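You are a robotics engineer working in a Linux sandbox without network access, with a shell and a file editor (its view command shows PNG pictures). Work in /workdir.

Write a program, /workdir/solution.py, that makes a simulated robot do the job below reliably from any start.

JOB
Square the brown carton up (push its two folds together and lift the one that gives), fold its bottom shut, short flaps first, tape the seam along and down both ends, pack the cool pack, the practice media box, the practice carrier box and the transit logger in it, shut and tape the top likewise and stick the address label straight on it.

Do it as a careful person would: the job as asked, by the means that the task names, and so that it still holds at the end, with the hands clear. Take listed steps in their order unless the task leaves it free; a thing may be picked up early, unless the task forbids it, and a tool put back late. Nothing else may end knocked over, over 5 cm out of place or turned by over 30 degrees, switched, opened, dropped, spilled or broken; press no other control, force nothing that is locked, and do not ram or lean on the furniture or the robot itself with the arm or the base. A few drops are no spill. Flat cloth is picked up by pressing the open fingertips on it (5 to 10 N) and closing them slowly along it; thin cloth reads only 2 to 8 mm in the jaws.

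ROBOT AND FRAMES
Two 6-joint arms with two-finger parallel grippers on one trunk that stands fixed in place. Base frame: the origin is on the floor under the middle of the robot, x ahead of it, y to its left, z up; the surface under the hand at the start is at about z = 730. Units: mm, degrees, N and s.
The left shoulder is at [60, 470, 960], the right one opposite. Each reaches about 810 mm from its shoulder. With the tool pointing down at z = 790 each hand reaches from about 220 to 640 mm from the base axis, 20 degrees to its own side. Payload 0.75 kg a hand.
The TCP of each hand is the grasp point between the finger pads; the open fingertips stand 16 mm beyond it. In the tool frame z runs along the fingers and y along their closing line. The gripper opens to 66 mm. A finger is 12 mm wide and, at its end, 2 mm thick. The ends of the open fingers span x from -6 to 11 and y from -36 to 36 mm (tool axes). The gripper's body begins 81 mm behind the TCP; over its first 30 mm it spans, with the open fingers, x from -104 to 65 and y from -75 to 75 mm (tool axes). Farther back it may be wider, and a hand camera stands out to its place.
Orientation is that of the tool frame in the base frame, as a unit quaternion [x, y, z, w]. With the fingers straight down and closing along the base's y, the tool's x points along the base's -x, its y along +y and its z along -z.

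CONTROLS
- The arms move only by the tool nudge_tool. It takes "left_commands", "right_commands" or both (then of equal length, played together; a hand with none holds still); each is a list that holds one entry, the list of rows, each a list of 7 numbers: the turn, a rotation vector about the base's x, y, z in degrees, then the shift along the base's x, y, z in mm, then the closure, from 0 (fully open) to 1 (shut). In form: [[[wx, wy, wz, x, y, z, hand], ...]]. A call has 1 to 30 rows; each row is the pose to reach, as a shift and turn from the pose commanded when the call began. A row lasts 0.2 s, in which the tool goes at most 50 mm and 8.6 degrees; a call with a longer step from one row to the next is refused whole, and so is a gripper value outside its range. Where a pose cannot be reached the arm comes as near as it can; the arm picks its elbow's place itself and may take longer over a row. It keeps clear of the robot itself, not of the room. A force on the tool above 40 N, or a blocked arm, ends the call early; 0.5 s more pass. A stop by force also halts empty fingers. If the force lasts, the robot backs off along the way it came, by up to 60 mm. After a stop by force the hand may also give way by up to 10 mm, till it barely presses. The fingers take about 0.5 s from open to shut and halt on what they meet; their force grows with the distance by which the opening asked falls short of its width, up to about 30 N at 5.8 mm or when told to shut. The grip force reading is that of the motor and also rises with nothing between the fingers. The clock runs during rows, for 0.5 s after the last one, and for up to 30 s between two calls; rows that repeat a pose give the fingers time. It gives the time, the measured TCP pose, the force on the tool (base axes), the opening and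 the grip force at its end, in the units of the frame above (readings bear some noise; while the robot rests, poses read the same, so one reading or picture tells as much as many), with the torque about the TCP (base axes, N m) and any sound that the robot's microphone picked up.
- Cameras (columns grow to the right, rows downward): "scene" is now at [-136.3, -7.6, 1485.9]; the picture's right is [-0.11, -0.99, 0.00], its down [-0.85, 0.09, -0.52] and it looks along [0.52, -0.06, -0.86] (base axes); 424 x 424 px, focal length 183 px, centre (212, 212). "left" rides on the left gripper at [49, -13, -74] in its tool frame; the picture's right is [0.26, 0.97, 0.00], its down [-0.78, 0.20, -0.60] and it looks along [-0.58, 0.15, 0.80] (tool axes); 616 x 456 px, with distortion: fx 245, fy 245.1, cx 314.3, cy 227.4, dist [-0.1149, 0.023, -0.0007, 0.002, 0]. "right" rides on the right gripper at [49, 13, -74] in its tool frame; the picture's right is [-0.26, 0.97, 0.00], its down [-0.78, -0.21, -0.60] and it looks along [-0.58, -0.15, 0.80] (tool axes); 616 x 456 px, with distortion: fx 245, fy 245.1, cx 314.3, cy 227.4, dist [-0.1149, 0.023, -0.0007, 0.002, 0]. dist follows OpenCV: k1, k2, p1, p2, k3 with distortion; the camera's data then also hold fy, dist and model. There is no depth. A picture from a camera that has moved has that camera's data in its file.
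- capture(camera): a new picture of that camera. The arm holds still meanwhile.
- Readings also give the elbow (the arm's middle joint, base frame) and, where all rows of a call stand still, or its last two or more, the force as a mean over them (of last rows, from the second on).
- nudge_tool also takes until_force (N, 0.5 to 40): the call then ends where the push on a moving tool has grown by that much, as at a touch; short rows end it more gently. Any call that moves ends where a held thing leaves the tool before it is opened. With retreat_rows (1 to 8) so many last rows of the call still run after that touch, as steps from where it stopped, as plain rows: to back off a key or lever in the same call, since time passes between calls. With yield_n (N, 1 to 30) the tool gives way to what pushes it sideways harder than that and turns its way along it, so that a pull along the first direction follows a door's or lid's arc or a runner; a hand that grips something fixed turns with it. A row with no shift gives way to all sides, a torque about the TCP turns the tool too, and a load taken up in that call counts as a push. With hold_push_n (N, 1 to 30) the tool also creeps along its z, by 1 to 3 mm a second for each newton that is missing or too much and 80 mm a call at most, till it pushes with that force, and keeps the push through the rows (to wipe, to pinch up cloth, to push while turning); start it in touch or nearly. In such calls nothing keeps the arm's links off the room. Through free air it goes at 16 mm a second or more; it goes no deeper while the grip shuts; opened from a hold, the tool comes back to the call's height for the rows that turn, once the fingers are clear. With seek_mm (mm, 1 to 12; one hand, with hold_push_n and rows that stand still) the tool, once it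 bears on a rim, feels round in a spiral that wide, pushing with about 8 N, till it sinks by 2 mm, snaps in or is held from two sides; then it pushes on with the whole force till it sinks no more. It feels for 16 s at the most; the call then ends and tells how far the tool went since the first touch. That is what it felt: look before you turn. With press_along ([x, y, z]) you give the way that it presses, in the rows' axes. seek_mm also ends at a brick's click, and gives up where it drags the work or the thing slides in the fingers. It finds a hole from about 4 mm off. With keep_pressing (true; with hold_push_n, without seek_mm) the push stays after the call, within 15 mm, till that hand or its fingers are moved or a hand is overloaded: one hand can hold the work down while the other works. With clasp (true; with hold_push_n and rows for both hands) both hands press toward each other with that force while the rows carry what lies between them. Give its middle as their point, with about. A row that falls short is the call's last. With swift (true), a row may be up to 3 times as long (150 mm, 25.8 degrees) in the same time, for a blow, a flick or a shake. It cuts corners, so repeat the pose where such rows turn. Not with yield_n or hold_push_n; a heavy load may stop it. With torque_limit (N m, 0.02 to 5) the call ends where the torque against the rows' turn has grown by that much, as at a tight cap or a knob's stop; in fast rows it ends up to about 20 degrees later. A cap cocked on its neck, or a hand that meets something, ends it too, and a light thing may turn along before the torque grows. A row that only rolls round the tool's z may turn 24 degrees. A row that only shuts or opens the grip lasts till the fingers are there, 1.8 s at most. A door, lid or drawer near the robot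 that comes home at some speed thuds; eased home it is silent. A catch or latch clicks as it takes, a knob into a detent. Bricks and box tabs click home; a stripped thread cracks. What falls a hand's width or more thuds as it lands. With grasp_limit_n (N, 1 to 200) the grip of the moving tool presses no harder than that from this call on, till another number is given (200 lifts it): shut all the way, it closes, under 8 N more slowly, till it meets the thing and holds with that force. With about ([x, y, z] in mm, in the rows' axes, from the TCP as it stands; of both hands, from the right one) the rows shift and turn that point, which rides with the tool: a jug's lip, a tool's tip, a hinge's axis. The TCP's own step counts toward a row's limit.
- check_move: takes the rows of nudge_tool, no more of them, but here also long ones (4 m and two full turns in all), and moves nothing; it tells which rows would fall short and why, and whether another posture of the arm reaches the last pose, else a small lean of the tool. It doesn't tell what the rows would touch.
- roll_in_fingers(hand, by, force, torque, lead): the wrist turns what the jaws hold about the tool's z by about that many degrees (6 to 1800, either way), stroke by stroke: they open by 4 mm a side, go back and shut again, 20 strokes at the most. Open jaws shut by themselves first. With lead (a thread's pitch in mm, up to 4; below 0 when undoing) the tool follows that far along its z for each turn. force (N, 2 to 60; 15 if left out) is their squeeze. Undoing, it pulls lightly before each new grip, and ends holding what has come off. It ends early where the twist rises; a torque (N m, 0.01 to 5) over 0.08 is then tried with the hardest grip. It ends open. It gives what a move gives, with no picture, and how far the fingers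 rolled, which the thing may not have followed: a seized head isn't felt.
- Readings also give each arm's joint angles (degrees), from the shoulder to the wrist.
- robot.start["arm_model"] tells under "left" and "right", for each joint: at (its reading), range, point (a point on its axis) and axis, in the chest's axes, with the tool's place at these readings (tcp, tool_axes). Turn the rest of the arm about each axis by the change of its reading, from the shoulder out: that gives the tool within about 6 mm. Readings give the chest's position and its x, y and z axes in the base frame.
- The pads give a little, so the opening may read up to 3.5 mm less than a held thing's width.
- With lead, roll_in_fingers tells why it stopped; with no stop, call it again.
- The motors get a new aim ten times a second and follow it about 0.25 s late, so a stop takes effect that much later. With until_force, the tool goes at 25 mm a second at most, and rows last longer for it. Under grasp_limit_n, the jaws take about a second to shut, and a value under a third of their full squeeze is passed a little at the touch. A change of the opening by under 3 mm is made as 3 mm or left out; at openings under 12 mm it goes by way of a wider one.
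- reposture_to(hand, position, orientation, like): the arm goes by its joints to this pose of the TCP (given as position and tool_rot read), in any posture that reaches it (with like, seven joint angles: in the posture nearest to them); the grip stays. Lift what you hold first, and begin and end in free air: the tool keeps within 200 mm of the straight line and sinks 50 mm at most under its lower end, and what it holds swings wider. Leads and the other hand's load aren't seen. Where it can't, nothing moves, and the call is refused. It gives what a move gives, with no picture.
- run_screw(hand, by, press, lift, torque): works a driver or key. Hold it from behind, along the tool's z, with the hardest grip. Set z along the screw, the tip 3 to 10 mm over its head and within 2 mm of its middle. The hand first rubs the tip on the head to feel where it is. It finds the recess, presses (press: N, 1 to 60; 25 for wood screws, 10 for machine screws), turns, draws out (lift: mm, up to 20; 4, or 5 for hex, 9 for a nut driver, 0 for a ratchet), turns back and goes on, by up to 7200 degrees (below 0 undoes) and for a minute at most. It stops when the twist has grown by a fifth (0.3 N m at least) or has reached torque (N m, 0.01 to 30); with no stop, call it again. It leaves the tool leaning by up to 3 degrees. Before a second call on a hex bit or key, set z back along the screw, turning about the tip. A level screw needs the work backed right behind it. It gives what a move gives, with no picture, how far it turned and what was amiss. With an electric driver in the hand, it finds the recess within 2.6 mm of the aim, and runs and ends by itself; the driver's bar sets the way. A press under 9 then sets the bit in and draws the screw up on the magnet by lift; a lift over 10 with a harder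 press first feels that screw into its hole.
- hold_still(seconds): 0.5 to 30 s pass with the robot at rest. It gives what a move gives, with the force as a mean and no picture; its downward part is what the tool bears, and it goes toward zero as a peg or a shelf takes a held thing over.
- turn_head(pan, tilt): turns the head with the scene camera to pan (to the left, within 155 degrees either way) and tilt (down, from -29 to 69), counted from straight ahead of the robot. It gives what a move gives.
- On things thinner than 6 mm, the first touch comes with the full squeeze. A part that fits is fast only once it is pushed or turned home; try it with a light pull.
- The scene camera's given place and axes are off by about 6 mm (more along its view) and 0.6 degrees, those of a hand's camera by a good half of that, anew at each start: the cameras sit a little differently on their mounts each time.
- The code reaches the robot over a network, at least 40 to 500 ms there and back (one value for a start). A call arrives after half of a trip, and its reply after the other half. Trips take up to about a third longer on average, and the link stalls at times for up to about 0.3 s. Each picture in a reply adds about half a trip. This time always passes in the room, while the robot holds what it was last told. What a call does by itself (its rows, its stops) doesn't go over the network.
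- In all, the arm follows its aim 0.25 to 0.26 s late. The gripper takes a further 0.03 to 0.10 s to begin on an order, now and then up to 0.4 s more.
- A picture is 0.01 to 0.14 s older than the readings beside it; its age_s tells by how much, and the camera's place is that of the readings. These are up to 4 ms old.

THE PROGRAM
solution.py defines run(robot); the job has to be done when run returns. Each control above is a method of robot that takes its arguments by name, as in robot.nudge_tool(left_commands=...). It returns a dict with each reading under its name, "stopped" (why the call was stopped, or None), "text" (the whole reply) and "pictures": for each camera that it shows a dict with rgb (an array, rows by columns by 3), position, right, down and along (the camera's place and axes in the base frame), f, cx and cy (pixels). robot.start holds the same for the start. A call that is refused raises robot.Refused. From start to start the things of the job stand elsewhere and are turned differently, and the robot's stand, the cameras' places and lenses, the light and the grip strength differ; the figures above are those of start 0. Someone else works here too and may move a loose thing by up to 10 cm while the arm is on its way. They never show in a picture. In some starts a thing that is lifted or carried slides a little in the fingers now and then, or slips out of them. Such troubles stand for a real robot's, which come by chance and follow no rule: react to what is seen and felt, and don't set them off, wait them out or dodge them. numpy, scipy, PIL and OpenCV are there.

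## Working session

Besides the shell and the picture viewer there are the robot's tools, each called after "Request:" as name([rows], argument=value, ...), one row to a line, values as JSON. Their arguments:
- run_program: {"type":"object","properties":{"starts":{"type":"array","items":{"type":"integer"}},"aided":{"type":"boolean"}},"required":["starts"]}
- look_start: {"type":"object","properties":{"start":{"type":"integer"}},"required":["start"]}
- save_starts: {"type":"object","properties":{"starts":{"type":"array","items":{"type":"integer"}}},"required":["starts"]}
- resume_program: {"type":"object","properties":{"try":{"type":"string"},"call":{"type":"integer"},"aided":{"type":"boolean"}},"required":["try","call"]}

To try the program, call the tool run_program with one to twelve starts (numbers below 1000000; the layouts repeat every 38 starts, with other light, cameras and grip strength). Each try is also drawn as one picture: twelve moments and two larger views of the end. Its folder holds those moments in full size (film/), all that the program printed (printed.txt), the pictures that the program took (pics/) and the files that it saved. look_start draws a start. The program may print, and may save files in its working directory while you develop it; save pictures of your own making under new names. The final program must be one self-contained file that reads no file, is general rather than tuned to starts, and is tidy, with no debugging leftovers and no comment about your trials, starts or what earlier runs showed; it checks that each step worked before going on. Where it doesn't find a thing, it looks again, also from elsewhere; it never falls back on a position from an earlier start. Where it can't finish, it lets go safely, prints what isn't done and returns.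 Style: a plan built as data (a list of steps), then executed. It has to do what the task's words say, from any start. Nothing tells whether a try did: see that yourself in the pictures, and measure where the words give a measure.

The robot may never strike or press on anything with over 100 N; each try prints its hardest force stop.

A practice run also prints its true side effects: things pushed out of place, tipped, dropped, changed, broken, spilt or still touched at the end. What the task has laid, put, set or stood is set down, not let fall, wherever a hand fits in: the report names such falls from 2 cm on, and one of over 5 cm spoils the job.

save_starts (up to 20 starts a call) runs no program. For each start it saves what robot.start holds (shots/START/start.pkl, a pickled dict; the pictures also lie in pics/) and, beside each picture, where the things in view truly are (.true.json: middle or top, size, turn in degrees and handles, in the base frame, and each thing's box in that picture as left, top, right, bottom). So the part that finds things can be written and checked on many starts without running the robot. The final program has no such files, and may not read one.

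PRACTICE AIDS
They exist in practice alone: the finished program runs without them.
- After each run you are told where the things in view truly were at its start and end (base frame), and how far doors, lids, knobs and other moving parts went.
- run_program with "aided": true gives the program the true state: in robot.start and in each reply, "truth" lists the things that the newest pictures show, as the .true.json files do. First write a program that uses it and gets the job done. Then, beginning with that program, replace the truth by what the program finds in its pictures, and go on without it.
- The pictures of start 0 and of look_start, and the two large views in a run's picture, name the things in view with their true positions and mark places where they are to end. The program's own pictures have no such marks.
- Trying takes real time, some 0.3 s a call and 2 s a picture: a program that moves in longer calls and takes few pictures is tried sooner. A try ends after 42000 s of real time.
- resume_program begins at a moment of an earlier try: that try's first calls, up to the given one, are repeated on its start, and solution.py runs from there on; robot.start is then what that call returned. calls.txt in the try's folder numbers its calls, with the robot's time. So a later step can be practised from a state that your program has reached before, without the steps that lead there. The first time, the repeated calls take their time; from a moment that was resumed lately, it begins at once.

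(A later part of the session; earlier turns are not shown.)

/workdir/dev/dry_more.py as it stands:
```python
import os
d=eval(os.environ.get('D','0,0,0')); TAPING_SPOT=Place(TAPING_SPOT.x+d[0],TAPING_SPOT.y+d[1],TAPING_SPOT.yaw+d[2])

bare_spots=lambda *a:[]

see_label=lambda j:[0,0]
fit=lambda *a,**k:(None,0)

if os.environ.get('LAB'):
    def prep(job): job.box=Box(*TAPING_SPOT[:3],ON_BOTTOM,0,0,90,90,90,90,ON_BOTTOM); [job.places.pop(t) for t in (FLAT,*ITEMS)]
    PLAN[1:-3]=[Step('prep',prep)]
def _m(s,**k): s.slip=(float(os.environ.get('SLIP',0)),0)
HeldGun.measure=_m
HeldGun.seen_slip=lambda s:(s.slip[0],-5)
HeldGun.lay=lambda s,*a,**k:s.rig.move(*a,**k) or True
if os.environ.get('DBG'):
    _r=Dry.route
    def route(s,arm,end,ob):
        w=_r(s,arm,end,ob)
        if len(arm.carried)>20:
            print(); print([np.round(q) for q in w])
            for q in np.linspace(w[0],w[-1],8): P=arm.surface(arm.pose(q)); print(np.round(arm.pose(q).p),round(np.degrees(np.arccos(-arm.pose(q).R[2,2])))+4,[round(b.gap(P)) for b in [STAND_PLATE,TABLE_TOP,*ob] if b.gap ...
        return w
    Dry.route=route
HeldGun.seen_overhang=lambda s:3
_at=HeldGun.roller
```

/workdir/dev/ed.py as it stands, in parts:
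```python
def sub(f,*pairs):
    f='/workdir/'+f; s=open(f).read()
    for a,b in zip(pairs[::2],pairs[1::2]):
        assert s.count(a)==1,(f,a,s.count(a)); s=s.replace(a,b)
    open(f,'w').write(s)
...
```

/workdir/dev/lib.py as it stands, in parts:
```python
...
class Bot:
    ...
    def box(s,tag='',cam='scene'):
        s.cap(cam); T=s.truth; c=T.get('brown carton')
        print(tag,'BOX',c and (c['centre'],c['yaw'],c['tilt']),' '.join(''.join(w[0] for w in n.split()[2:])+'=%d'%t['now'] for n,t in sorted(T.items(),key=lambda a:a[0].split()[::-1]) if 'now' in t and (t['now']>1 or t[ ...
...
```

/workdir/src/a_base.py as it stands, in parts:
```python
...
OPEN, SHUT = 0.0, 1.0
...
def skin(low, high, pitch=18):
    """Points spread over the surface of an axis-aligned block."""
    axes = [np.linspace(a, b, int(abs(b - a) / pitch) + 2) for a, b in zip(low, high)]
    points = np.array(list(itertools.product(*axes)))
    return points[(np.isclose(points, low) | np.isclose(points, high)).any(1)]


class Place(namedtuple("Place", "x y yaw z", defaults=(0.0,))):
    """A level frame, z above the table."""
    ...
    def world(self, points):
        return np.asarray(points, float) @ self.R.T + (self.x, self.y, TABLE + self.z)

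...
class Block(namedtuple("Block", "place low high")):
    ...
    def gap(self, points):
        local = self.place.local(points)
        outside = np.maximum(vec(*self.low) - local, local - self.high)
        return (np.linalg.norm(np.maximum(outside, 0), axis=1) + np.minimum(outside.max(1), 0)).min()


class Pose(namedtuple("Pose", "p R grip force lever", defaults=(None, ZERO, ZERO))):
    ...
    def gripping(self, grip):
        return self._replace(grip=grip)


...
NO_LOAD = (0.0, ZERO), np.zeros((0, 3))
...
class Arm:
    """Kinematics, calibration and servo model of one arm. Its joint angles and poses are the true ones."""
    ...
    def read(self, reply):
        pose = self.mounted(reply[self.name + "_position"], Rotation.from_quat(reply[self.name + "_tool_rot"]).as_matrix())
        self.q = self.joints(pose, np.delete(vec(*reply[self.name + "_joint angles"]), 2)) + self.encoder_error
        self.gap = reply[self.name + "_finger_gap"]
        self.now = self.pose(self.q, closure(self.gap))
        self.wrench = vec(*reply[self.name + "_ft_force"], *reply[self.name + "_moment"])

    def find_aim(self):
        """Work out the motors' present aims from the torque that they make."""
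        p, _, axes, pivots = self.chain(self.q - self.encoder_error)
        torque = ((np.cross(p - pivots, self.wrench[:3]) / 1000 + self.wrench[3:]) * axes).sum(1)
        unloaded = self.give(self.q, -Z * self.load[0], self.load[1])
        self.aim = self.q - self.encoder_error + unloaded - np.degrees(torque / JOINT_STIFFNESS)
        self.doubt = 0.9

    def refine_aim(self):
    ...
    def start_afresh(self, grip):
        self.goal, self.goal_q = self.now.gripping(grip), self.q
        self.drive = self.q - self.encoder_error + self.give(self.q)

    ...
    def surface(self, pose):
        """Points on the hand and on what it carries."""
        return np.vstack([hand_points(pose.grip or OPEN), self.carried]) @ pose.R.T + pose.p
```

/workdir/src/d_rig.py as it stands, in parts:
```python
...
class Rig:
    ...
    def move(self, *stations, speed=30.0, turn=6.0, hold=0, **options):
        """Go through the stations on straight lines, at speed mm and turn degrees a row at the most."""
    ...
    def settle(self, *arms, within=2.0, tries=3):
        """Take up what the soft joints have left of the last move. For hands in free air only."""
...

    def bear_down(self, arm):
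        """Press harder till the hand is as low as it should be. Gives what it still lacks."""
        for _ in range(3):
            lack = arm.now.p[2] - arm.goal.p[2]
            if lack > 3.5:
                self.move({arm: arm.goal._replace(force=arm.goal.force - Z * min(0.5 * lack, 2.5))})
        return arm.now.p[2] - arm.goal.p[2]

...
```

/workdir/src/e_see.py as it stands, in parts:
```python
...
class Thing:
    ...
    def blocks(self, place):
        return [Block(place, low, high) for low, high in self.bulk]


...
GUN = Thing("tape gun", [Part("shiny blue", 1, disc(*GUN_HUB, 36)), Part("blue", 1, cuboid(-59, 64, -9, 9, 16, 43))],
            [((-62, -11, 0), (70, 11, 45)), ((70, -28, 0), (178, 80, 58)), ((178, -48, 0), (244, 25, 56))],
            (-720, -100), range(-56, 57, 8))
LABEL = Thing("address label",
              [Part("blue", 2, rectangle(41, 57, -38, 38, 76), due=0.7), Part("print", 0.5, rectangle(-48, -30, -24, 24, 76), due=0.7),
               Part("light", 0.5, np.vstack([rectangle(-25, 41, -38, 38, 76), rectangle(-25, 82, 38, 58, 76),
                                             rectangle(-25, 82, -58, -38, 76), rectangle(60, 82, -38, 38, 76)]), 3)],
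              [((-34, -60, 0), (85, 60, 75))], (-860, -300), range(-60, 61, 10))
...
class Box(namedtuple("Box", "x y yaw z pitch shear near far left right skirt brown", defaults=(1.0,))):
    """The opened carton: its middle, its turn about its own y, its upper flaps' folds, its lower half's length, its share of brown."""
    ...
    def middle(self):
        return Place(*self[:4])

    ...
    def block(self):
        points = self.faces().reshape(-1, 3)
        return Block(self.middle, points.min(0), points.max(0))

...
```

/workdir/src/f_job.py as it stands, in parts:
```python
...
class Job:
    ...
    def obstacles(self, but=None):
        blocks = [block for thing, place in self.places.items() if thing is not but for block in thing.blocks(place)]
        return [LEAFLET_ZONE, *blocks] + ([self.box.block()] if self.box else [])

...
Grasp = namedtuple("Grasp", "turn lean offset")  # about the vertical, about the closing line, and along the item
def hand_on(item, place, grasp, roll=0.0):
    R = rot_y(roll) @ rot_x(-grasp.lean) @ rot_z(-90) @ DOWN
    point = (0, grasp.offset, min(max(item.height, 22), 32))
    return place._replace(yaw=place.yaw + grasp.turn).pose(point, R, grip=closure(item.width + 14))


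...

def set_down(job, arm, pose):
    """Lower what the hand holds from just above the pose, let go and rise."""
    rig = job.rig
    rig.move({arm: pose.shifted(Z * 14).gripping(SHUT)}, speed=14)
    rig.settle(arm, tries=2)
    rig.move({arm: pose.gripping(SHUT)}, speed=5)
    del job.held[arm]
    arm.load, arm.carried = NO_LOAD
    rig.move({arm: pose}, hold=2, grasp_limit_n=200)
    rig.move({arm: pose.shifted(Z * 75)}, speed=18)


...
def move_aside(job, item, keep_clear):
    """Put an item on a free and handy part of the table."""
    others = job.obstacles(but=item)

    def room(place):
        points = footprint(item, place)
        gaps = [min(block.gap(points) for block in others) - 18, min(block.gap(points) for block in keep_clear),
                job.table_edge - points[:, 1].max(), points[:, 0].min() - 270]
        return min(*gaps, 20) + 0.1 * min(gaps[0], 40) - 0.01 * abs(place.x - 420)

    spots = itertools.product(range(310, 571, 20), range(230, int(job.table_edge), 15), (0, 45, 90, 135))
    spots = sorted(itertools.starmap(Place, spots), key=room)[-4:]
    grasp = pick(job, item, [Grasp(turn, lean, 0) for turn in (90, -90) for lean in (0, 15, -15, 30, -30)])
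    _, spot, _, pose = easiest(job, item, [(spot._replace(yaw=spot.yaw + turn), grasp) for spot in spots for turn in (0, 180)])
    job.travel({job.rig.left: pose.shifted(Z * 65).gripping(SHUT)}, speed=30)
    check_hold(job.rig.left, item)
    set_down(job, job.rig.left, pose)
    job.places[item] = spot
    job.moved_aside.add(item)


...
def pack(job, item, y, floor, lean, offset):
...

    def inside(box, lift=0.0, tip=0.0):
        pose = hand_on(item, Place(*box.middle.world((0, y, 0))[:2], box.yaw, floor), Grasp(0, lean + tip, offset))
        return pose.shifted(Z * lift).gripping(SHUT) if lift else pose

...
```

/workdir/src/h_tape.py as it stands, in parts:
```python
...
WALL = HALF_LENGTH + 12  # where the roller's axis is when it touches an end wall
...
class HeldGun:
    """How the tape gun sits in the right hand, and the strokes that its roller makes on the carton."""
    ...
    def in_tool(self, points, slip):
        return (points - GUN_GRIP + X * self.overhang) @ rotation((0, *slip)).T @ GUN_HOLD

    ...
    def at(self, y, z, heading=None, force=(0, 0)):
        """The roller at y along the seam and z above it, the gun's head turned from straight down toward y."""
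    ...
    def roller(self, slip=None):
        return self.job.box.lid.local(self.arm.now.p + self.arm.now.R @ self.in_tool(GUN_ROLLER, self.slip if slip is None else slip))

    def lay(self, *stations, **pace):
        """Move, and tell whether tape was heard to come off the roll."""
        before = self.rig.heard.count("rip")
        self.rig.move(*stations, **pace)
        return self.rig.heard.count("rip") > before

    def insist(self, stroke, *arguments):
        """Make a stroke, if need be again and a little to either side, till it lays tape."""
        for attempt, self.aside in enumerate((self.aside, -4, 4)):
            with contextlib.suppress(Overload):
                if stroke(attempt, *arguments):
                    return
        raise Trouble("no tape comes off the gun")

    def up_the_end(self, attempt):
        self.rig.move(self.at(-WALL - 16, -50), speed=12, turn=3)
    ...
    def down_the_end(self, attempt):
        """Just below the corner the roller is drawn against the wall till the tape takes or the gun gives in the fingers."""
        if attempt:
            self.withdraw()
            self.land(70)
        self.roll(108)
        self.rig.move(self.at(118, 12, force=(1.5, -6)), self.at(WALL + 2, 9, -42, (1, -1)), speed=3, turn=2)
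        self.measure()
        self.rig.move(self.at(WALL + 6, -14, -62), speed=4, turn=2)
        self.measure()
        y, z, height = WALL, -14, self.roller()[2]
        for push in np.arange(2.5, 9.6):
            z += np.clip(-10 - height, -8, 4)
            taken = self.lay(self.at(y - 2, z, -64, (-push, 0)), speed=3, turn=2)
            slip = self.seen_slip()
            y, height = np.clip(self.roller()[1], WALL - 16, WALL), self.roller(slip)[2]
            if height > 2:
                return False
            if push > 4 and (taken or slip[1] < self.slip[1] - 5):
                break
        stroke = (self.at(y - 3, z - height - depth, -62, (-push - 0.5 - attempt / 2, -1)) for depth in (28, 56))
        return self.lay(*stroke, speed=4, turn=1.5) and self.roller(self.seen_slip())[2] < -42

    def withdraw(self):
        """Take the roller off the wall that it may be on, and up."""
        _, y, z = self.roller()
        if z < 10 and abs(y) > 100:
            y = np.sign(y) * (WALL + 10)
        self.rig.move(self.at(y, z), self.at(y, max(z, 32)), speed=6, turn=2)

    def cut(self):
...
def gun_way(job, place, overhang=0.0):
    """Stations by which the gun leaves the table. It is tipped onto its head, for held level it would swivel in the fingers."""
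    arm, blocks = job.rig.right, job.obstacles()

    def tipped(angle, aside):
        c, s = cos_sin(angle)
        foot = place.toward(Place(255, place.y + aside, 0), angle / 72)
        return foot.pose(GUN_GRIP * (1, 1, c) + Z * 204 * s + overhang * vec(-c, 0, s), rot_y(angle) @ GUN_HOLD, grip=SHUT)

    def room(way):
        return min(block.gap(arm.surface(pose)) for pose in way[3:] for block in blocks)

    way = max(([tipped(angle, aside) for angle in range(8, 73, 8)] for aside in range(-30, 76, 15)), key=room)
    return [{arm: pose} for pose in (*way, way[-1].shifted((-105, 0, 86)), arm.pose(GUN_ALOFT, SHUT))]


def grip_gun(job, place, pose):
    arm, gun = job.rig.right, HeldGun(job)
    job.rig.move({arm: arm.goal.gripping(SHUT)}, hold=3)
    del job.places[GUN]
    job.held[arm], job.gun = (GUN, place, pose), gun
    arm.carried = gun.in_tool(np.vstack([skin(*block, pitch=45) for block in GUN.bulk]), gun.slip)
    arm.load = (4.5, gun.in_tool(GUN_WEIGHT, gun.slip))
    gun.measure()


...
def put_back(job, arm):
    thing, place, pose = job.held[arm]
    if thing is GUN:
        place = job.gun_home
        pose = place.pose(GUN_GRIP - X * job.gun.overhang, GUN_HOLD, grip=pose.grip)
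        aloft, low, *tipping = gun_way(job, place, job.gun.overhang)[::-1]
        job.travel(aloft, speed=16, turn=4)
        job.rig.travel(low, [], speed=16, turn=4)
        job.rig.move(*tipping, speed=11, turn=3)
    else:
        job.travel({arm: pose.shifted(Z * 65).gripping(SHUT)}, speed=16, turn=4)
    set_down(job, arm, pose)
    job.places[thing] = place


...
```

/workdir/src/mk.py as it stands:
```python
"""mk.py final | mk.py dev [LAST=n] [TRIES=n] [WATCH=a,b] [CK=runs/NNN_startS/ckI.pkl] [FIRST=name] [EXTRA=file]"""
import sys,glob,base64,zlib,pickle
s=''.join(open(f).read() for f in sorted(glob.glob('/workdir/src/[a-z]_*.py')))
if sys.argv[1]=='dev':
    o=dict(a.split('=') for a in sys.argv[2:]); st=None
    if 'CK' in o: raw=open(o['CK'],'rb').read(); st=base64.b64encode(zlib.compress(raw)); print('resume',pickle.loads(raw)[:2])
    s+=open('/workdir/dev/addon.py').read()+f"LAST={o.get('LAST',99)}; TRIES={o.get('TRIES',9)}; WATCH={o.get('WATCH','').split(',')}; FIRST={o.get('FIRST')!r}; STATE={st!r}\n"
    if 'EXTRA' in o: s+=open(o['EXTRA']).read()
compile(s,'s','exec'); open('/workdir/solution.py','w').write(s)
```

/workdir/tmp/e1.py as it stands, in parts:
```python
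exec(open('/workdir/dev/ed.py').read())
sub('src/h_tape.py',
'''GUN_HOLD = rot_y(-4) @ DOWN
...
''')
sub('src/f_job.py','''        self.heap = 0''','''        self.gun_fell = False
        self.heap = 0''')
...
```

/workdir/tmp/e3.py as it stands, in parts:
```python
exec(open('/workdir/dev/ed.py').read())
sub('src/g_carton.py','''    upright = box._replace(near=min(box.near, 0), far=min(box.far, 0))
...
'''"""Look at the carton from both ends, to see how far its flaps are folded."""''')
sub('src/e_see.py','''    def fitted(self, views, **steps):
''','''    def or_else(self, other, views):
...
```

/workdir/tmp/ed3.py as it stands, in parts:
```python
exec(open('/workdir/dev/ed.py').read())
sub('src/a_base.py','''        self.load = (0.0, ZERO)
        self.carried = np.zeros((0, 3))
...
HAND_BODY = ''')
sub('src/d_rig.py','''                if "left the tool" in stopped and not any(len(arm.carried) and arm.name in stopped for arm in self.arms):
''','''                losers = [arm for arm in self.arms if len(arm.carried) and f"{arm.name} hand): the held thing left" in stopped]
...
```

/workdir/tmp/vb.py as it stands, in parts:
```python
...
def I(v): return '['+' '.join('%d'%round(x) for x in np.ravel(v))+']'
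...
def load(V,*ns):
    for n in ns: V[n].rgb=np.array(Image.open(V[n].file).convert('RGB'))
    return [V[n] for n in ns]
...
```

```bash
cd /workdir && cp -r src tmp/src_105b && cat > tmp/e.py <<'E'
exec(open('dev/ed.py').read())
sub('src/a_base.py',
'''        self.doubt = 0.9
''','''        self.bias, self.doubt = np.zeros(6), 0.9
''')
sub('src/d_rig.py',
'''    def bear_down(self, arm):''','''    def ease(self, arm):
        """Stop pressing, and stay put."""
        arm.start_afresh(arm.goal.grip)
        arm.slack = np.zeros(6)
        self.move({arm: arm.goal})

    def bear_down(self, arm):''')
sub('src/f_job.py',
'''def set_down(job, arm, pose):
    """Lower what the hand holds from just above the pose, let go and rise."""
    rig = job.rig
''','''def set_down(job, arm, place, pose):
    """Lower what the hand holds onto its place from just above the pose, let go and rise."""
    rig = job.rig
''',
'''    rig.move({arm: pose.gripping(SHUT)}, speed=5)
    del job.held[arm]
    arm.load, arm.carried = NO_LOAD
    rig.move({arm: pose}, hold=2, grasp_limit_n=200)
''','''    with contextlib.suppress(Overload):
        rig.move({arm: pose.gripping(SHUT)}, speed=5)
    job.places[job.held.pop(arm)[0]] = place
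    arm.load, arm.carried = NO_LOAD
    rig.move({arm: arm.goal.gripping(pose.grip)}, hold=2, grasp_limit_n=200)
''',
'''    set_down(job, job.rig.left, pose)
    job.places[item] = spot
''','''    set_down(job, job.rig.left, spot, pose)
''',
'''    def inside(box, lift=0.0, tip=0.0):
        pose = hand_on(item, Place(*box.middle.world((0, y, 0))[:2], box.yaw, floor), Grasp(0, lean + tip, offset))
''','''    def berth(box):
        return Place(*box.middle.world((0, y, 0))[:2], box.yaw, floor)

    def inside(box, lift=0.0, tip=0.0):
        pose = hand_on(item, berth(box), Grasp(0, lean + tip, offset))
''',
'''    set_down(job, arm, pose)
    rig.move({arm: inside(box, over - 45, 4).gripping(pose.grip)}, {arm: inside(box, over, 12).gripping(pose.grip)})
''','''    set_down(job, arm, berth(box), pose)
    rig.move({arm: inside(box, over - 45, 4).gripping(pose.grip)}, {arm: inside(box, over, 12).gripping(pose.grip)})
    del job.places[item]
''')
sub('src/h_tape.py',
'''        for attempt, self.aside in enumerate((self.aside, -4, 4)):
            with contextlib.suppress(Overload):
                if stroke(attempt, *arguments):
                    return
''','''        holding_down = {self.rig.left: self.rig.left.goal}
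        for attempt, self.aside in enumerate((self.aside, -4, 4)):
            try:
                if stroke(attempt, *arguments):
                    return
            except Overload:  # a stop slackens both arms
                self.rig.move(holding_down, speed=5)
''',
'''        y, z, height = WALL, -14, self.roller()[2]
''','''        y, z, height, taken = WALL + 2, -14, self.roller()[2], False
''',
'''            taken = self.lay(self.at(y - 2, z, -64, (-push, 0)), speed=3, turn=2)
''','''            taken |= self.lay(self.at(y - 2, z, -64, (-push, 0)), speed=1.8, turn=1.2)
''',
'''WALL - 16, WALL), self''','''WALL - 16, WALL + 2), self''',
'''        self.rig.move(self.at(y, z), self.at(y, max(z, 32)), speed=6, turn=2)
''','''        self.rig.move(self.at(y, z), speed=3, turn=2)
        self.rig.move(self.at(y, max(z, 34)), speed=6, turn=2)
        self.rig.settle(self.arm, within=6, tries=2)
''',
'''    arm, blocks = job.rig.right, job.obstacles()
''','''    arm, blocks = job.rig.right, job.obstacles(but=GUN)
''',
'''    def room(way):
        return min(block.gap(arm.surface(pose)) for pose in way[3:] for block in blocks)

    way = max(([tipped(angle, aside) for angle in range(8, 73, 8)] for aside in range(-30, 76, 15)), key=room)
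''','''    def room(pose):
        return min(30, *(block.gap(arm.surface(pose)) for block in blocks))

    asides = sorted(range(-30, 76, 5), key=abs)
    way = [max((tipped(angle, aside) for aside in asides), key=room) for angle in range(8, 73, 8)]
''',
'''    grip_gun(job, place, pose)
    *tipping''','''    rig.ease(arm)
    grip_gun(job, place, pose)
    *tipping''',
'''    set_down(job, arm, pose)
    job.places[thing] = place
''','''    set_down(job, arm, place, pose)
''',
'''    set_down(job, arm, pose)
    job.places[GUN] = home
''','''    set_down(job, arm, home, pose)
''')
sub('src/e_see.py','((178, -48, 0), (244, 25, 56))','((178, -56, 0), (244, 25, 56))')
E
python3 tmp/e.py; grep -n "set_down\|GUN.bulk" src/*.py; cat dev/lay.py | head -20; ls shots | tr '\n' ' '
```

```text
src/f_job.py:176:def set_down(job, arm, place, pose):
src/f_job.py:209:    set_down(job, job.rig.left, spot, pose)
src/f_job.py:255:    set_down(job, arm, berth(box), pose)
src/h_tape.py:191:    arm.carried = gun.in_tool(np.vstack([skin(*block, pitch=45) for block in GUN.bulk]), gun.slip)
src/h_tape.py:226:    set_down(job, arm, place, pose)
src/h_tape.py:272:    set_down(job, arm, home, pose)
from lib import *
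import json,glob
def layout(s):
    T={}
    for f in sorted(glob.glob(f'/workdir/shots/{s}/pics/*.true.json')):
        for t in json.load(open(f))['things']: T.setdefault(t['name'],t)
    return T
def rect(c,sz,yaw): return np.array([V(*c[:2])+(Rz(yaw)@V(a*sz[0]/2,b*sz[1]/2,0))[:2] for a,b in((1,1),(1,-1),(-1,-1),(-1,1))])
ITEMS=['cool pack','practice media box','practice carrier box','transit logger']
def carton(T):
    t=T['brown carton inside']; Q=Rz(t['yaw']+90); return V(*t['top'][:2],0)+Q@V(45,0,0),Q,t['yaw']+90
if __name__=='__main__':
    ims=[]
    for s in range(20):
        T=layout(s); c,Q,yaw=carton(T); im=np.full((250,560,3),255,np.uint8)
        px=lambda P:np.int32(np.c_[(640-P[:,1])*.4,(750-P[:,0])*.4])
        cv2.polylines(im,[px(rect(c+Q@V(0,-75,0),(250,370),yaw))],True,(30,80,140),2)
        d=[]
        for n in ITEMS:
            if n not in T: continue
0 1 10 11 12 13 14 15 16 17 18 19 2 3 4 5 6 7 8 9 
```

```bash
cd /workdir && cat > tmp/a.py <<'E'
exec(open('tmp/vb.py').read())
import json,time
arm=Arm('right')
class J: pass
job=J(); job.rig=J(); job.rig.right=arm
gun=HeldGun(job)
arm.carried = gun.in_tool(np.vstack([skin(*block, pitch=45) for block in GUN.bulk]), gun.slip)
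for s in range(20):
    T={}
    for f in sorted(glob.glob(f'/workdir/shots/{s}/pics/*.true.json')):
        for t in json.load(open(f))['things']: T.setdefault(t['name'],t)
    if 'address label' not in T or 'blue tape gun' not in T: print(s,'?'); continue
    t=T['address label']; lab=Place(*t['centre'][:2],t['yaw']+90); t=T['blue tape gun']; home=Place(*t['handles'][0][:2],t['yaw'])
    box=Box(403,-120,18,126,0,0,90,90,90,90,126); job.box=box
    B=LABEL.blocks(lab)+[box.block()]
    job.obstacles=lambda but=None:B
    t0=time.time(); W=gun_way(job,home)[:-2]
    print(s,I(home[:3]),I(lab[:3]),' '.join('%d(%d,%d)'%(st[arm].p[1]-home.y,*[b.gap(arm.surface(st[arm])) for b in B]) for st in W),'%.1f'%(time.time()-t0))
E
python3 tmp/a.py | cut -c1-3000
```

```text
0 ?
1 [344 -377 20] [384 -530 7] 13(59,30) 10(79,30) 10(68,30) 8(56,31) 6(51,32) 5(47,34) 3(41,38) 1(36,41) 0(34,45) 0.0
2 [351 -446 -7] [409 -614 -13] -4(53,121) -4(52,122) -3(51,121) -3(49,118) -2(46,117) -1(43,116) -1(43,116) 0(44,115) 0(45,113) 0.0
3 [355 -424 10] [375 -535 0] 6(33,89) 6(31,86) 5(30,85) 26(32,63) 28(30,61) 32(32,57) 32(30,57) 36(32,54) 35(30,57) 0.0
4 [361 -451 0] [398 -625 34] 0(48,123) 0(48,123) 0(49,121) 0(34,119) 11(31,107) 10(30,108) 11(33,107) 13(34,105) 0(37,118) 0.0
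5 [348 -356 3] [340 -515 19] 0(47,30) 0(47,30) -5(44,30) -7(40,31) -7(35,30) 0(22,23) 0(20,22) 0(20,23) 5(23,19) 0.0
6 [349 -396 8] [289 -543 -6] 5(57,63) 4(67,60) 4(73,58) 3(73,59) 2(74,59) 2(55,60) 1(43,61) 0(38,62) 0(34,64) 0.0
7 [368 -396 2] [382 -541 -1] 1(50,68) 1(56,68) 1(41,67) 0(33,63) 0(32,63) 0(30,62) 4(33,59) 4(33,59) 5(33,59) 0.0
8 [343 -355 1] [268 -507 -20] -2(66,30) -2(69,30) -6(82,30) -8(83,31) -7(86,30) -9(70,32) -7(61,30) -8(51,31) -10(40,33) 0.0
9 [395 -420 24] [419 -577 -24] 16(60,74) 14(85,77) 12(78,77) 10(78,76) 8(73,76) 6(52,77) 4(44,79) 2(39,83) 0(35,87) 0.0
10 [357 -390 2] [311 -577 3] 1(71,62) 1(91,61) 1(96,59) 0(96,56) 0(81,57) 0(70,56) 0(67,57) 0(67,57) 0(66,58) 0.0
11 [355 -374 10] [375 -485 0] 6(33,41) 6(31,39) 5(30,36) 17(23,23) 20(22,19) 22(22,18) 21(18,18) 23(18,17) 25(20,17) 0.0
12 ?
13 [305 -374 10] [325 -485 0] 6(33,31) 6(31,31) 5(30,32) 8(29,29) 17(20,21) 19(18,19) 21(18,18) 23(18,17) 25(20,17) 0.0
14 [348 -450 10] [426 -641 36] 6(64,112) 6(73,111) 5(59,111) 4(51,111) 3(48,112) 2(46,113) 1(44,114) 0(47,115) 0(65,117) 0.0
15 [355 -424 10] [375 -535 0] 6(33,89) 6(31,86) 5(30,85) 26(32,63) 28(30,61) 32(32,57) 32(30,57) 36(32,54) 35(30,57) 0.0
16 [305 -474 10] [325 -585 0] 6(33,129) 6(31,130) 5(30,131) 11(30,126) 28(31,109) 32(32,106) 32(30,106) 36(32,104) 35(30,106) 0.0
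17 [399 -449 5] [357 -603 3] 3(54,124) 3(66,123) 2(66,121) 2(62,116) 1(43,114) 1(37,115) 0(36,115) 0(35,115) 0(35,116) 0.0
18 [358 -327 -6] [411 -482 -8] -7(34,7) -10(30,11) -13(26,17) -15(22,14) -18(18,15) -18(17,13) -20(13,16) -18(15,13) -20(15,15) 0.0
19 [337 -410 14] [340 -570 2] 9(61,66) 8(81,66) 7(80,67) 6(69,67) 4(56,69) 3(51,70) 2(48,72) 1(45,75) 0(41,77) 0.0
```

```bash
cd /workdir && timeout 500 python3 dev/dry.py "[3]" 2>&1 | tail -15 | cut -c1-200; python3 -m pyflakes --version 2>/dev/null; python3 src/mk.py dev WATCH=up_the_end,down_the_end,cut,withdraw
```

```text
pack:256 l elbow 3:48 n1
set_down:179 l box 3:7 n1
set_down:185 l media 3:-12 n1
set_down:185 l box 3:5 n1
set_down:186 l media 3:-9 n1
set_down:186 l box 3:7 n1
set_down:185 l carrier 3:-10 n1
set_down:186 l carrier 3:-1 n1
set_down:186 l elbow 3:51 n1
set_down:185 l transit 3:-7 n1
set_down:186 l transit 3:0 n1
fold_near_flap:374 r box 3:6 n1
slide_box:206 r tape 3:2 n1
slide_box:207 r tape 3:2 n1
take_label:62 r address 3:3 n1
```

Request:
run_program(starts=[8,17,52,56,76,78,80,81,82,86,88,92], aided=true)

```text
start 8: the program ran to its end; ended at 1249 s after 761 calls; force stops 0; side effects: none; picture: runs/107_start8/film.png
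truly, at the start (base frame, mm): brown carton middle [291.0, 33.0, 732.0], turned -81.0 degrees; cool pack middle [427.0, 391.0, 742.0], turned 11.0 degrees; brown carton inside top [247.0, 26.0, 808.0], turned -81.0 degrees; practice media box middle [261.0, 434.0, 749.0], turned 133.0 degrees; practice carrier box middle [345.0, 239.0, 743.0], turned 42.0 degrees; transit logger middle [484.0, 134.0, 739.0], turned -47.0 degrees; address label middle [268.0, -507.0, 806.0], turned -110.0 degrees; brown carton back wall middle [315.0, -115.0, 741.0], turned to 178.0 degrees (shut 90.0, open 0.0); brown carton back top flap middle [403.0, -101.0, 741.0], turned to 0.0 degrees (shut 90.0, open 0.0); brown carton front top flap middle [379.0, 47.0, 732.0], turned to 0.0 degrees (shut 90.0, open 0.0); brown carton left wall middle [286.0, 67.0, 738.0], turned to 2.0 degrees (shut 90.0, open 0.0); brown carton left top flap middle [369.0, 81.0, 738.0], turned to 0.0 degrees (shut 90.0, open 0.0); brown carton back bottom flap middle [228.0, -129.0, 741.0], turned to 0.0 degrees (shut 90.0, open 0.0); brown carton front bottom flap middle [204.0, 18.0, 732.0], turned to 0.0 degrees (shut 90.0, open 0.0); brown carton left bottom flap middle [202.0, 54.0, 738.0], turned to 0.0 degrees (shut 90.0, open 0.0); blue tape gun middle [436.0, -337.0, 759.0], turned 1.0 degrees
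truly, at the end (base frame, mm): brown carton middle [481.0, -92.0, 782.0], turned -72.0 degrees; address label middle [394.0, -117.0, 835.0], turned 18.0 degrees; label feeder middle [292.0, -516.0, 767.0], turned -110.0 degrees; blue tape gun middle [439.0, -338.0, 759.0], turned -3.0 degrees; brown carton right top flap middle [431.0, -186.0, 829.0], turned to 90.0 degrees (shut 90.0, open 0.0); brown carton right wall middle [443.0, -223.0, 782.0], turned to 90.0 degrees (shut 90.0, open 0.0); brown carton back top flap middle [371.0, -129.0, 833.0], turned to 90.2 degrees (shut 90.0, open 0.0); brown carton back wall middle [335.0, -141.0, 782.0], turned to 90.0 degrees (shut 90.0, open 0.0); brown carton front top flap middle [445.0, -104.0, 833.0], turned to 90.3 degrees (shut 90.0, open 0.0); brown carton left wall middle [373.0, -10.0, 782.0], turned to 90.0 degrees (shut 90.0, open 0.0); brown carton left top flap middle [385.0, -47.0, 829.0], turned to 90.0 degrees (shut 90.0, open 0.0)
truly, parts that move: brown carton back wall turns from 90 (shut) to 0 (open) degrees: 178 at the start, 45 to 178 on the way, 90 at the end; brown carton back top flap turns from 90 (shut) to 0 (open) degrees: 0 at the start, -29 to 90.3 on the way, 90.2 at the end; brown carton front top flap turns from 90 (shut) to 0 (open) degrees: 0 at the start, -39.4 to 90.3 on the way, 90.3 at the end; brown carton left wall turns from 90 (shut) to 0 (open) degrees: 2 at the start, 2 to 135 on the way, 90 at the end; brown carton left top flap turns from 90 (shut) to 0 (open) degrees: 0 at the start, 0 to 108.9 on the way, 90 at the end; brown carton back bottom flap turns from 90 (shut) to 0 (open) degrees: 0 at the start, 0 to 90.3 on the way, 90 at the end; brown carton front bottom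 flap turns from 90 (shut) to 0 (open) degrees: 0 at the start, 0 to 90.3 on the way, 90 at the end; brown carton left bottom flap turns from 90 (shut) to 0 (open) degrees: 0 at the start, 0 to 108.4 on the way, 89.7 at the end

start 17: the program ran to its end; ended at 1416 s after 815 calls; force stops 1, the hardest at 47 N; side effects: none; picture: runs/107_start17/film.png
truly, at the start (base frame, mm): brown carton middle [389.0, -73.0, 732.0], turned -81.0 degrees; cool pack middle [428.0, 172.0, 742.0], turned 39.0 degrees; brown carton inside top [345.0, -80.0, 808.0], turned -81.0 degrees; practice media box middle [403.0, 315.0, 749.0], turned 99.0 degrees; practice carrier box middle [548.0, 163.0, 743.0], turned 98.0 degrees; transit logger middle [291.0, 179.0, 739.0], turned -119.0 degrees; address label middle [357.0, -603.0, 806.0], turned -87.0 degrees; brown carton front bottom flap middle [301.0, -87.0, 732.0], turned to 0.0 degrees (shut 90.0, open 0.0); brown carton back bottom flap middle [324.0, -235.0, 741.0], turned to 0.0 degrees (shut 90.0, open 0.0); brown carton left bottom flap middle [299.0, -52.0, 738.0], turned to 0.0 degrees (shut 90.0, open 0.0); brown carton back wall middle [412.0, -221.0, 741.0], turned to 178.0 degrees (shut 90.0, open 0.0); brown carton left wall middle [383.0, -38.0, 738.0], turned to 2.0 degrees (shut 90.0, open 0.0); brown carton left top flap middle [467.0, -25.0, 738.0], turned to 0.0 degrees (shut 90.0, open 0.0); brown carton front top flap middle [477.0, -59.0, 732.0], turned to 0.0 degrees (shut 90.0, open 0.0); brown carton back top flap middle [500.0, -207.0, 741.0], turned to 0.0 degrees (shut 90.0, open 0.0); blue tape gun middle [491.0, -424.0, 759.0], turned 5.0 degrees
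truly, at the end (base frame, mm): brown carton middle [479.0, -93.0, 782.0], turned -72.0 degrees; address label middle [398.0, -127.0, 835.0], turned 17.0 degrees; label feeder middle [383.0, -602.0, 767.0], turned -87.0 degrees; blue tape gun middle [497.0, -424.0, 759.0], turned 5.0 degrees; brown carton right top flap middle [428.0, -189.0, 829.0], turned to 89.9 degrees (shut 90.0, open 0.0); brown carton right wall middle [441.0, -225.0, 782.0], turned to 87.8 degrees (shut 90.0, open 0.0); brown carton back top flap middle [371.0, -133.0, 833.0], turned to 90.2 degrees (shut 90.0, open 0.0); brown carton back wall middle [335.0, -144.0, 782.0], turned to 92.2 degrees (shut 90.0, open 0.0); brown carton front top flap middle [443.0, -104.0, 833.0], turned to 90.2 degrees (shut 90.0, open 0.0); brown carton left wall middle [373.0, -12.0, 782.0], turned to 87.8 degrees (shut 90.0, open 0.0); brown carton left top flap middle [386.0, -48.0, 829.0], turned to 89.9 degrees (shut 90.0, open 0.0)
truly, parts that move: brown carton front bottom flap turns from 90 (shut) to 0 (open) degrees: 0 at the start, 0 to 90.3 on the way, 90 at the end; brown carton back bottom flap turns from 90 (shut) to 0 (open) degrees: 0 at the start, 0 to 90.3 on the way, 90 at the end; brown carton left bottom flap turns from 90 (shut) to 0 (open) degrees: 0 at the start, 0 to 108.3 on the way, 89.7 at the end; brown carton back wall turns from 90 (shut) to 0 (open) degrees: 178 at the start, 45 to 178 on the way, 92.2 at the end; brown carton left wall turns from 90 (shut) to 0 (open) degrees: 2 at the start, 2 to 135 on the way, 87.8 at the end; brown carton left top flap turns from 90 (shut) to 0 (open) degrees: 0 at the start, 0 to 111.3 on the way, 89.9 at the end; brown carton front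 top flap turns from 90 (shut) to 0 (open) degrees: 0 at the start, -43.7 to 90.4 on the way, 90.2 at the end; brown carton back top flap turns from 90 (shut) to 0 (open) degrees: 0 at the start, -32.1 to 90.3 on the way, 90.2 at the end
pack the cool pack: stopped in row 4 (left hand): the force on the tool passed its limit at 47 N

start 52: the program ran to its end; ended at 1394 s after 932 calls; force stops 2, the hardest at 40 N; side effects: none; picture: runs/107_start52/film.png
truly, at the start (base frame, mm): brown carton middle [463.0, -82.0, 732.0], turned -86.0 degrees; cool pack middle [310.0, 312.0, 742.0], turned -128.0 degrees; brown carton inside top [418.0, -85.0, 808.0], turned -86.0 degrees; practice media box middle [458.0, 332.0, 749.0], turned -142.0 degrees; practice carrier box middle [512.0, 125.0, 743.0], turned -79.0 degrees; transit logger middle [331.0, 84.0, 739.0], turned 100.0 degrees; address label middle [426.0, -641.0, 806.0], turned -54.0 degrees; brown carton back bottom flap middle [384.0, -237.0, 741.0], turned to 0.0 degrees (shut 90.0, open 0.0); brown carton back wall middle [473.0, -231.0, 741.0], turned to 178.0 degrees (shut 90.0, open 0.0); brown carton front bottom flap middle [374.0, -88.0, 732.0], turned to 0.0 degrees (shut 90.0, open 0.0); brown carton left bottom flap middle [376.0, -52.0, 738.0], turned to 0.0 degrees (shut 90.0, open 0.0); blue tape gun middle [437.0, -417.0, 759.0], turned 10.0 degrees; brown carton back top flap middle [561.0, -226.0, 741.0], turned to 0.0 degrees (shut 90.0, open 0.0); brown carton left wall middle [461.0, -47.0, 738.0], turned to 2.0 degrees (shut 90.0, open 0.0); brown carton left top flap middle [545.0, -41.0, 738.0], turned to 0.0 degrees (shut 90.0, open 0.0); carton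 leaflet middle [744.0, -208.0, 863.0], turned -88.0 degrees
truly, at the end (base frame, mm): brown carton middle [478.0, -93.0, 782.0], turned -72.0 degrees; address label middle [397.0, -125.0, 835.0], turned 17.0 degrees; blue tape gun middle [442.0, -418.0, 759.0], turned 11.0 degrees; label feeder middle [447.0, -626.0, 767.0], turned -54.0 degrees; brown carton right top flap middle [428.0, -190.0, 829.0], turned to 90.0 degrees (shut 90.0, open 0.0); brown carton right wall middle [441.0, -226.0, 782.0], turned to 87.6 degrees (shut 90.0, open 0.0); brown carton back top flap middle [371.0, -135.0, 833.0], turned to 90.3 degrees (shut 90.0, open 0.0); brown carton back wall middle [334.0, -147.0, 782.0], turned to 92.4 degrees (shut 90.0, open 0.0); brown carton front top flap middle [442.0, -105.0, 833.0], turned to 90.3 degrees (shut 90.0, open 0.0); brown carton left wall middle [372.0, -14.0, 782.0], turned to 87.6 degrees (shut 90.0, open 0.0); brown carton left top flap middle [385.0, -49.0, 829.0], turned to 90.0 degrees (shut 90.0, open 0.0)
truly, parts that move: brown carton back bottom flap turns from 90 (shut) to 0 (open) degrees: 0 at the start, 0 to 90.3 on the way, 90 at the end; brown carton back wall turns from 90 (shut) to 0 (open) degrees: 178 at the start, 45 to 178 on the way, 92.4 at the end; brown carton front bottom flap turns from 90 (shut) to 0 (open) degrees: 0 at the start, 0 to 90.3 on the way, 90 at the end; brown carton left bottom flap turns from 90 (shut) to 0 (open) degrees: 0 at the start, 0 to 108.5 on the way, 89.7 at the end; brown carton back top flap turns from 90 (shut) to 0 (open) degrees: 0 at the start, -30.3 to 90.3 on the way, 90.3 at the end; brown carton left wall turns from 90 (shut) to 0 (open) degrees: 2 at the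 start, 2 to 135 on the way, 87.6 at the end; brown carton left top flap turns from 90 (shut) to 0 (open) degrees: 0 at the start, -0.8 to 109.1 on the way, 90 at the end; brown carton front top flap turns from 90 (shut) to 0 (open) degrees: 0 at the start, -42.3 to 90.3 on the way, 90.3 at the end
tape the top: the tape has gaps

start 56: the program ran to its end; ended at 1147 s after 818 calls; force stops 1, the hardest at 40 N; side effects: none; picture: runs/107_start56/film.png
truly, at the start (base frame, mm): brown carton middle [442.0, 77.0, 732.0], turned -99.0 degrees; cool pack middle [413.0, 399.0, 742.0], turned -87.0 degrees; brown carton inside top [398.0, 84.0, 808.0], turned -99.0 degrees; practice media box middle [492.0, 517.0, 749.0], turned -47.0 degrees; practice carrier box middle [490.0, 285.0, 743.0], turned 168.0 degrees; transit logger middle [301.0, 316.0, 739.0], turned -87.0 degrees; address label middle [411.0, -482.0, 806.0], turned -98.0 degrees; brown carton back bottom flap middle [332.0, -57.0, 741.0], turned to 0.0 degrees (shut 90.0, open 0.0); brown carton back wall middle [419.0, -71.0, 741.0], turned to 178.0 degrees (shut 90.0, open 0.0); brown carton front bottom flap middle [355.0, 91.0, 732.0], turned to 0.0 degrees (shut 90.0, open 0.0); brown carton left bottom flap middle [364.0, 125.0, 738.0], turned to 0.0 degrees (shut 90.0, open 0.0); brown carton left wall middle [448.0, 112.0, 738.0], turned to 2.0 degrees (shut 90.0, open 0.0); brown carton left top flap middle [532.0, 99.0, 738.0], turned to 0.0 degrees (shut 90.0, open 0.0); brown carton back top flap middle [507.0, -84.0, 741.0], turned to 0.0 degrees (shut 90.0, open 0.0); brown carton front top flap middle [530.0, 64.0, 732.0], turned to 0.0 degrees (shut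 90.0, open 0.0); carton leaflet middle [770.0, 123.0, 863.0], turned -94.0 degrees
truly, at the end (base frame, mm): brown carton middle [485.0, -91.0, 782.0], turned -71.0 degrees; address label middle [407.0, -117.0, 835.0], turned 18.0 degrees; label feeder middle [486.0, -501.0, 767.0], turned -117.0 degrees; blue tape gun middle [459.0, -325.0, 759.0], turned -3.0 degrees; brown carton right top flap middle [436.0, -186.0, 829.0], turned to 90.0 degrees (shut 90.0, open 0.0); brown carton right wall middle [448.0, -222.0, 782.0], turned to 89.5 degrees (shut 90.0, open 0.0); brown carton back top flap middle [376.0, -129.0, 833.0], turned to 90.2 degrees (shut 90.0, open 0.0); brown carton back wall middle [340.0, -141.0, 782.0], turned to 90.5 degrees (shut 90.0, open 0.0); brown carton front top flap middle [449.0, -103.0, 833.0], turned to 90.3 degrees (shut 90.0, open 0.0); brown carton left wall middle [377.0, -10.0, 782.0], turned to 89.5 degrees (shut 90.0, open 0.0); brown carton left top flap middle [389.0, -46.0, 829.0], turned to 90.0 degrees (shut 90.0, open 0.0)
truly, parts that move: brown carton back bottom flap turns from 90 (shut) to 0 (open) degrees: 0 at the start, -0.1 to 90.3 on the way, 90 at the end; brown carton back wall turns from 90 (shut) to 0 (open) degrees: 178 at the start, 45 to 178 on the way, 90.5 at the end; brown carton front bottom flap turns from 90 (shut) to 0 (open) degrees: 0 at the start, 0 to 90.3 on the way, 90 at the end; brown carton left bottom flap turns from 90 (shut) to 0 (open) degrees: 0 at the start, 0 to 108.3 on the way, 89.7 at the end; brown carton left wall turns from 90 (shut) to 0 (open) degrees: 2 at the start, 2 to 135 on the way, 89.5 at the end; brown carton left top flap turns from 90 (shut) to 0 (open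) degrees: 0 at the start, 0 to 109.5 on the way, 90 at the end; brown carton back top flap turns from 90 (shut) to 0 (open) degrees: 0 at the start, -33.2 to 90.3 on the way, 90.2 at the end; brown carton front top flap turns from 90 (shut) to 0 (open) degrees: 0 at the start, -40.3 to 90.3 on the way, 90.3 at the end
putting the tape gun back: stopped in row 28 (right hand): the arm was blocked

start 76: the program ran to its end; ended at 1035 s after 728 calls; force stops 2, the hardest at 44 N; side effects: none; picture: runs/107_start76/film.png
truly, at the start (base frame, mm): cool pack middle [496.0, 266.0, 742.0], turned -81.0 degrees; brown carton inside top [454.0, 56.0, 808.0], turned -122.0 degrees; practice media box middle [362.0, 320.0, 749.0], turned 135.0 degrees; practice carrier box middle [357.0, 445.0, 743.0], turned -161.0 degrees; transit logger middle [515.0, 377.0, 739.0], turned 26.0 degrees; address label middle [343.0, -519.0, 806.0], turned -62.0 degrees; brown carton back bottom flap middle [337.0, -47.0, 741.0], turned to 0.0 degrees (shut 90.0, open 0.0); brown carton back wall middle [412.0, -95.0, 741.0], turned to 178.0 degrees (shut 90.0, open 0.0); brown carton front bottom flap middle [417.0, 79.0, 732.0], turned to 0.0 degrees (shut 90.0, open 0.0); brown carton left bottom flap middle [439.0, 107.0, 738.0], turned to 0.0 degrees (shut 90.0, open 0.0); brown carton back top flap middle [487.0, -142.0, 741.0], turned to 0.0 degrees (shut 90.0, open 0.0); brown carton left wall middle [511.0, 61.0, 738.0], turned to 2.0 degrees (shut 90.0, open 0.0); brown carton front top flap middle [567.0, -16.0, 732.0], turned to 0.0 degrees (shut 90.0, open 0.0); brown carton left top flap middle [583.0, 16.0, 738.0], turned to 0.0 degrees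 (shut 90.0, open 0.0)
truly, at the end (base frame, mm): brown carton middle [481.0, -93.0, 782.0], turned -71.0 degrees; address label middle [404.0, -121.0, 835.0], turned 20.0 degrees; label feeder middle [366.0, -511.0, 767.0], turned -59.0 degrees; blue tape gun middle [488.0, -341.0, 759.0], turned 4.0 degrees; brown carton right top flap middle [432.0, -188.0, 829.0], turned to 90.0 degrees (shut 90.0, open 0.0); brown carton right wall middle [444.0, -224.0, 782.0], turned to 89.6 degrees (shut 90.0, open 0.0); brown carton back top flap middle [372.0, -131.0, 833.0], turned to 90.3 degrees (shut 90.0, open 0.0); brown carton back wall middle [336.0, -143.0, 782.0], turned to 90.4 degrees (shut 90.0, open 0.0); brown carton front top flap middle [445.0, -105.0, 833.0], turned to 90.3 degrees (shut 90.0, open 0.0); brown carton left wall middle [372.0, -12.0, 782.0], turned to 89.6 degrees (shut 90.0, open 0.0); brown carton left top flap middle [385.0, -49.0, 829.0], turned to 90.0 degrees (shut 90.0, open 0.0)
truly, parts that move: brown carton back bottom flap turns from 90 (shut) to 0 (open) degrees: 0 at the start, 0 to 90.3 on the way, 90 at the end; brown carton back wall turns from 90 (shut) to 0 (open) degrees: 178 at the start, 45 to 178 on the way, 90.4 at the end; brown carton front bottom flap turns from 90 (shut) to 0 (open) degrees: 0 at the start, 0 to 90.3 on the way, 90 at the end; brown carton left bottom flap turns from 90 (shut) to 0 (open) degrees: 0 at the start, 0 to 108.8 on the way, 89.7 at the end; brown carton back top flap turns from 90 (shut) to 0 (open) degrees: 0 at the start, -31.2 to 90.3 on the way, 90.3 at the end; brown carton left wall turns from 90 (shut) to 0 (open) degrees: 2 at the start, 2 to 135 on the way, 89.6 at the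 end; brown carton front top flap turns from 90 (shut) to 0 (open) degrees: 0 at the start, -41.7 to 90.3 on the way, 90.3 at the end; brown carton left top flap turns from 90 (shut) to 0 (open) degrees: 0 at the start, 0 to 108.9 on the way, 90 at the end
stick the address label on: stopped in row 1 (right hand): the force on the tool passed its limit at 44 N
stick the address label on: stopped in row 1 (right hand): the force on the tool passed its limit at 42 N

start 78: the program ran to its end; ended at 389 s after 286 calls; force stops 0; side effects: none; picture: runs/107_start78/film.png
truly, at the start (base frame, mm): brown carton middle [466.0, -104.0, 732.0], turned -77.0 degrees; cool pack middle [318.0, 231.0, 742.0], turned -24.0 degrees; brown carton inside top [422.0, -114.0, 808.0], turned -77.0 degrees; practice media box middle [299.0, 386.0, 749.0], turned -38.0 degrees; practice carrier box middle [470.0, 138.0, 743.0], turned -60.0 degrees; transit logger middle [577.0, 158.0, 739.0], turned -137.0 degrees; address label middle [409.0, -614.0, 806.0], turned -103.0 degrees; brown carton back bottom flap middle [413.0, -270.0, 741.0], turned to 0.0 degrees (shut 90.0, open 0.0); brown carton front bottom flap middle [379.0, -124.0, 732.0], turned to 0.0 degrees (shut 90.0, open 0.0); brown carton left bottom flap middle [375.0, -89.0, 738.0], turned to 0.0 degrees (shut 90.0, open 0.0); brown carton back wall middle [500.0, -250.0, 741.0], turned to 178.0 degrees (shut 90.0, open 0.0); brown carton left wall middle [458.0, -70.0, 738.0], turned to 2.0 degrees (shut 90.0, open 0.0); blue tape gun middle [446.0, -441.0, 759.0], turned -7.0 degrees; brown carton back top flap middle [586.0, -230.0, 741.0], turned to 0.0 degrees (shut 90.0,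 open 0.0); brown carton front top flap middle [552.0, -84.0, 732.0], turned to 0.0 degrees (shut 90.0, open 0.0); brown carton left top flap middle [541.0, -51.0, 738.0], turned to 0.0 degrees (shut 90.0, open 0.0)
truly, at the end (base frame, mm): brown carton middle [397.0, -30.0, 732.0], turned -89.0 degrees; cool pack middle [557.0, 357.0, 742.0], turned -90.0 degrees; brown carton inside top [352.0, -31.0, 808.0], turned -89.0 degrees; practice media box middle [299.0, 386.0, 749.0], turned -38.0 degrees; practice carrier box middle [435.0, 330.0, 743.0], turned 89.0 degrees; transit logger middle [559.0, 250.0, 739.0], turned 180.0 degrees; address label middle [409.0, -614.0, 806.0], turned -103.0 degrees; blue tape gun middle [446.0, -441.0, 759.0], turned -7.0 degrees; label feeder middle [434.0, -620.0, 767.0], turned -103.0 degrees; brown carton right bottom flap middle [314.0, -214.0, 752.0], turned to 0.3 degrees (shut 90.0, open 0.0); brown carton right wall middle [399.0, -213.0, 752.0], turned to 15.4 degrees (shut 90.0, open 0.0); brown carton back bottom flap middle [310.0, -176.0, 775.0], turned to 0.4 degrees (shut 90.0, open 0.0); brown carton back wall middle [398.0, -175.0, 776.0], turned to 164.6 degrees (shut 90.0, open 0.0); brown carton right top flap middle [484.0, -212.0, 752.0], turned to 0.0 degrees (shut 90.0, open 0.0); brown carton back top flap middle [487.0, -174.0, 776.0], turned to 0.0 degrees (shut 90.0, open 0.0); brown carton left wall middle [396.0, 8.0, 756.0], turned to 15.4 degrees (shut 90.0, open 0.0)
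truly, parts that move: brown carton back bottom flap turns from 90 (shut) to 0 (open) degrees: 0 at the start, 0 to 0.5 on the way, 0.4 at the end; brown carton front bottom flap turns from 90 (shut) to 0 (open) degrees: 0 at the start, 0 to 1.1 on the way, 1 at the end; brown carton left bottom flap turns from 90 (shut) to 0 (open) degrees: 0 at the start, -0.1 to 0.4 on the way, -0.1 at the end; brown carton back wall turns from 90 (shut) to 0 (open) degrees: 178 at the start, 136.4 to 178 on the way, 164.6 at the end; brown carton left wall turns from 90 (shut) to 0 (open) degrees: 2 at the start, 2 to 43.6 on the way, 15.4 at the end; brown carton back top flap turns from 90 (shut) to 0 (open) degrees: 0 at the start, 0 to 0 on the way, 0 at the end; brown carton front top flap turns from 90 (shut) to 0 (open) degrees: 0 at the start, 0 to 0.1 on the way, 0.1 at the end; brown carton left top flap turns from 90 (shut) to 0 (open) degrees: 0 at the start, 0 to 0 on the way, 0 at the end
open the flat carton: neither fold gave
open the flat carton: neither fold gave
square it up: the carton sprang back out of square
square it up: the carton sprang back out of square
square it up: the carton sprang back out of square
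GAVE UP at 2

start 80: the program ran to its end; ended at 1221 s after 802 calls; force stops 0; side effects: none; picture: runs/107_start80/film.png
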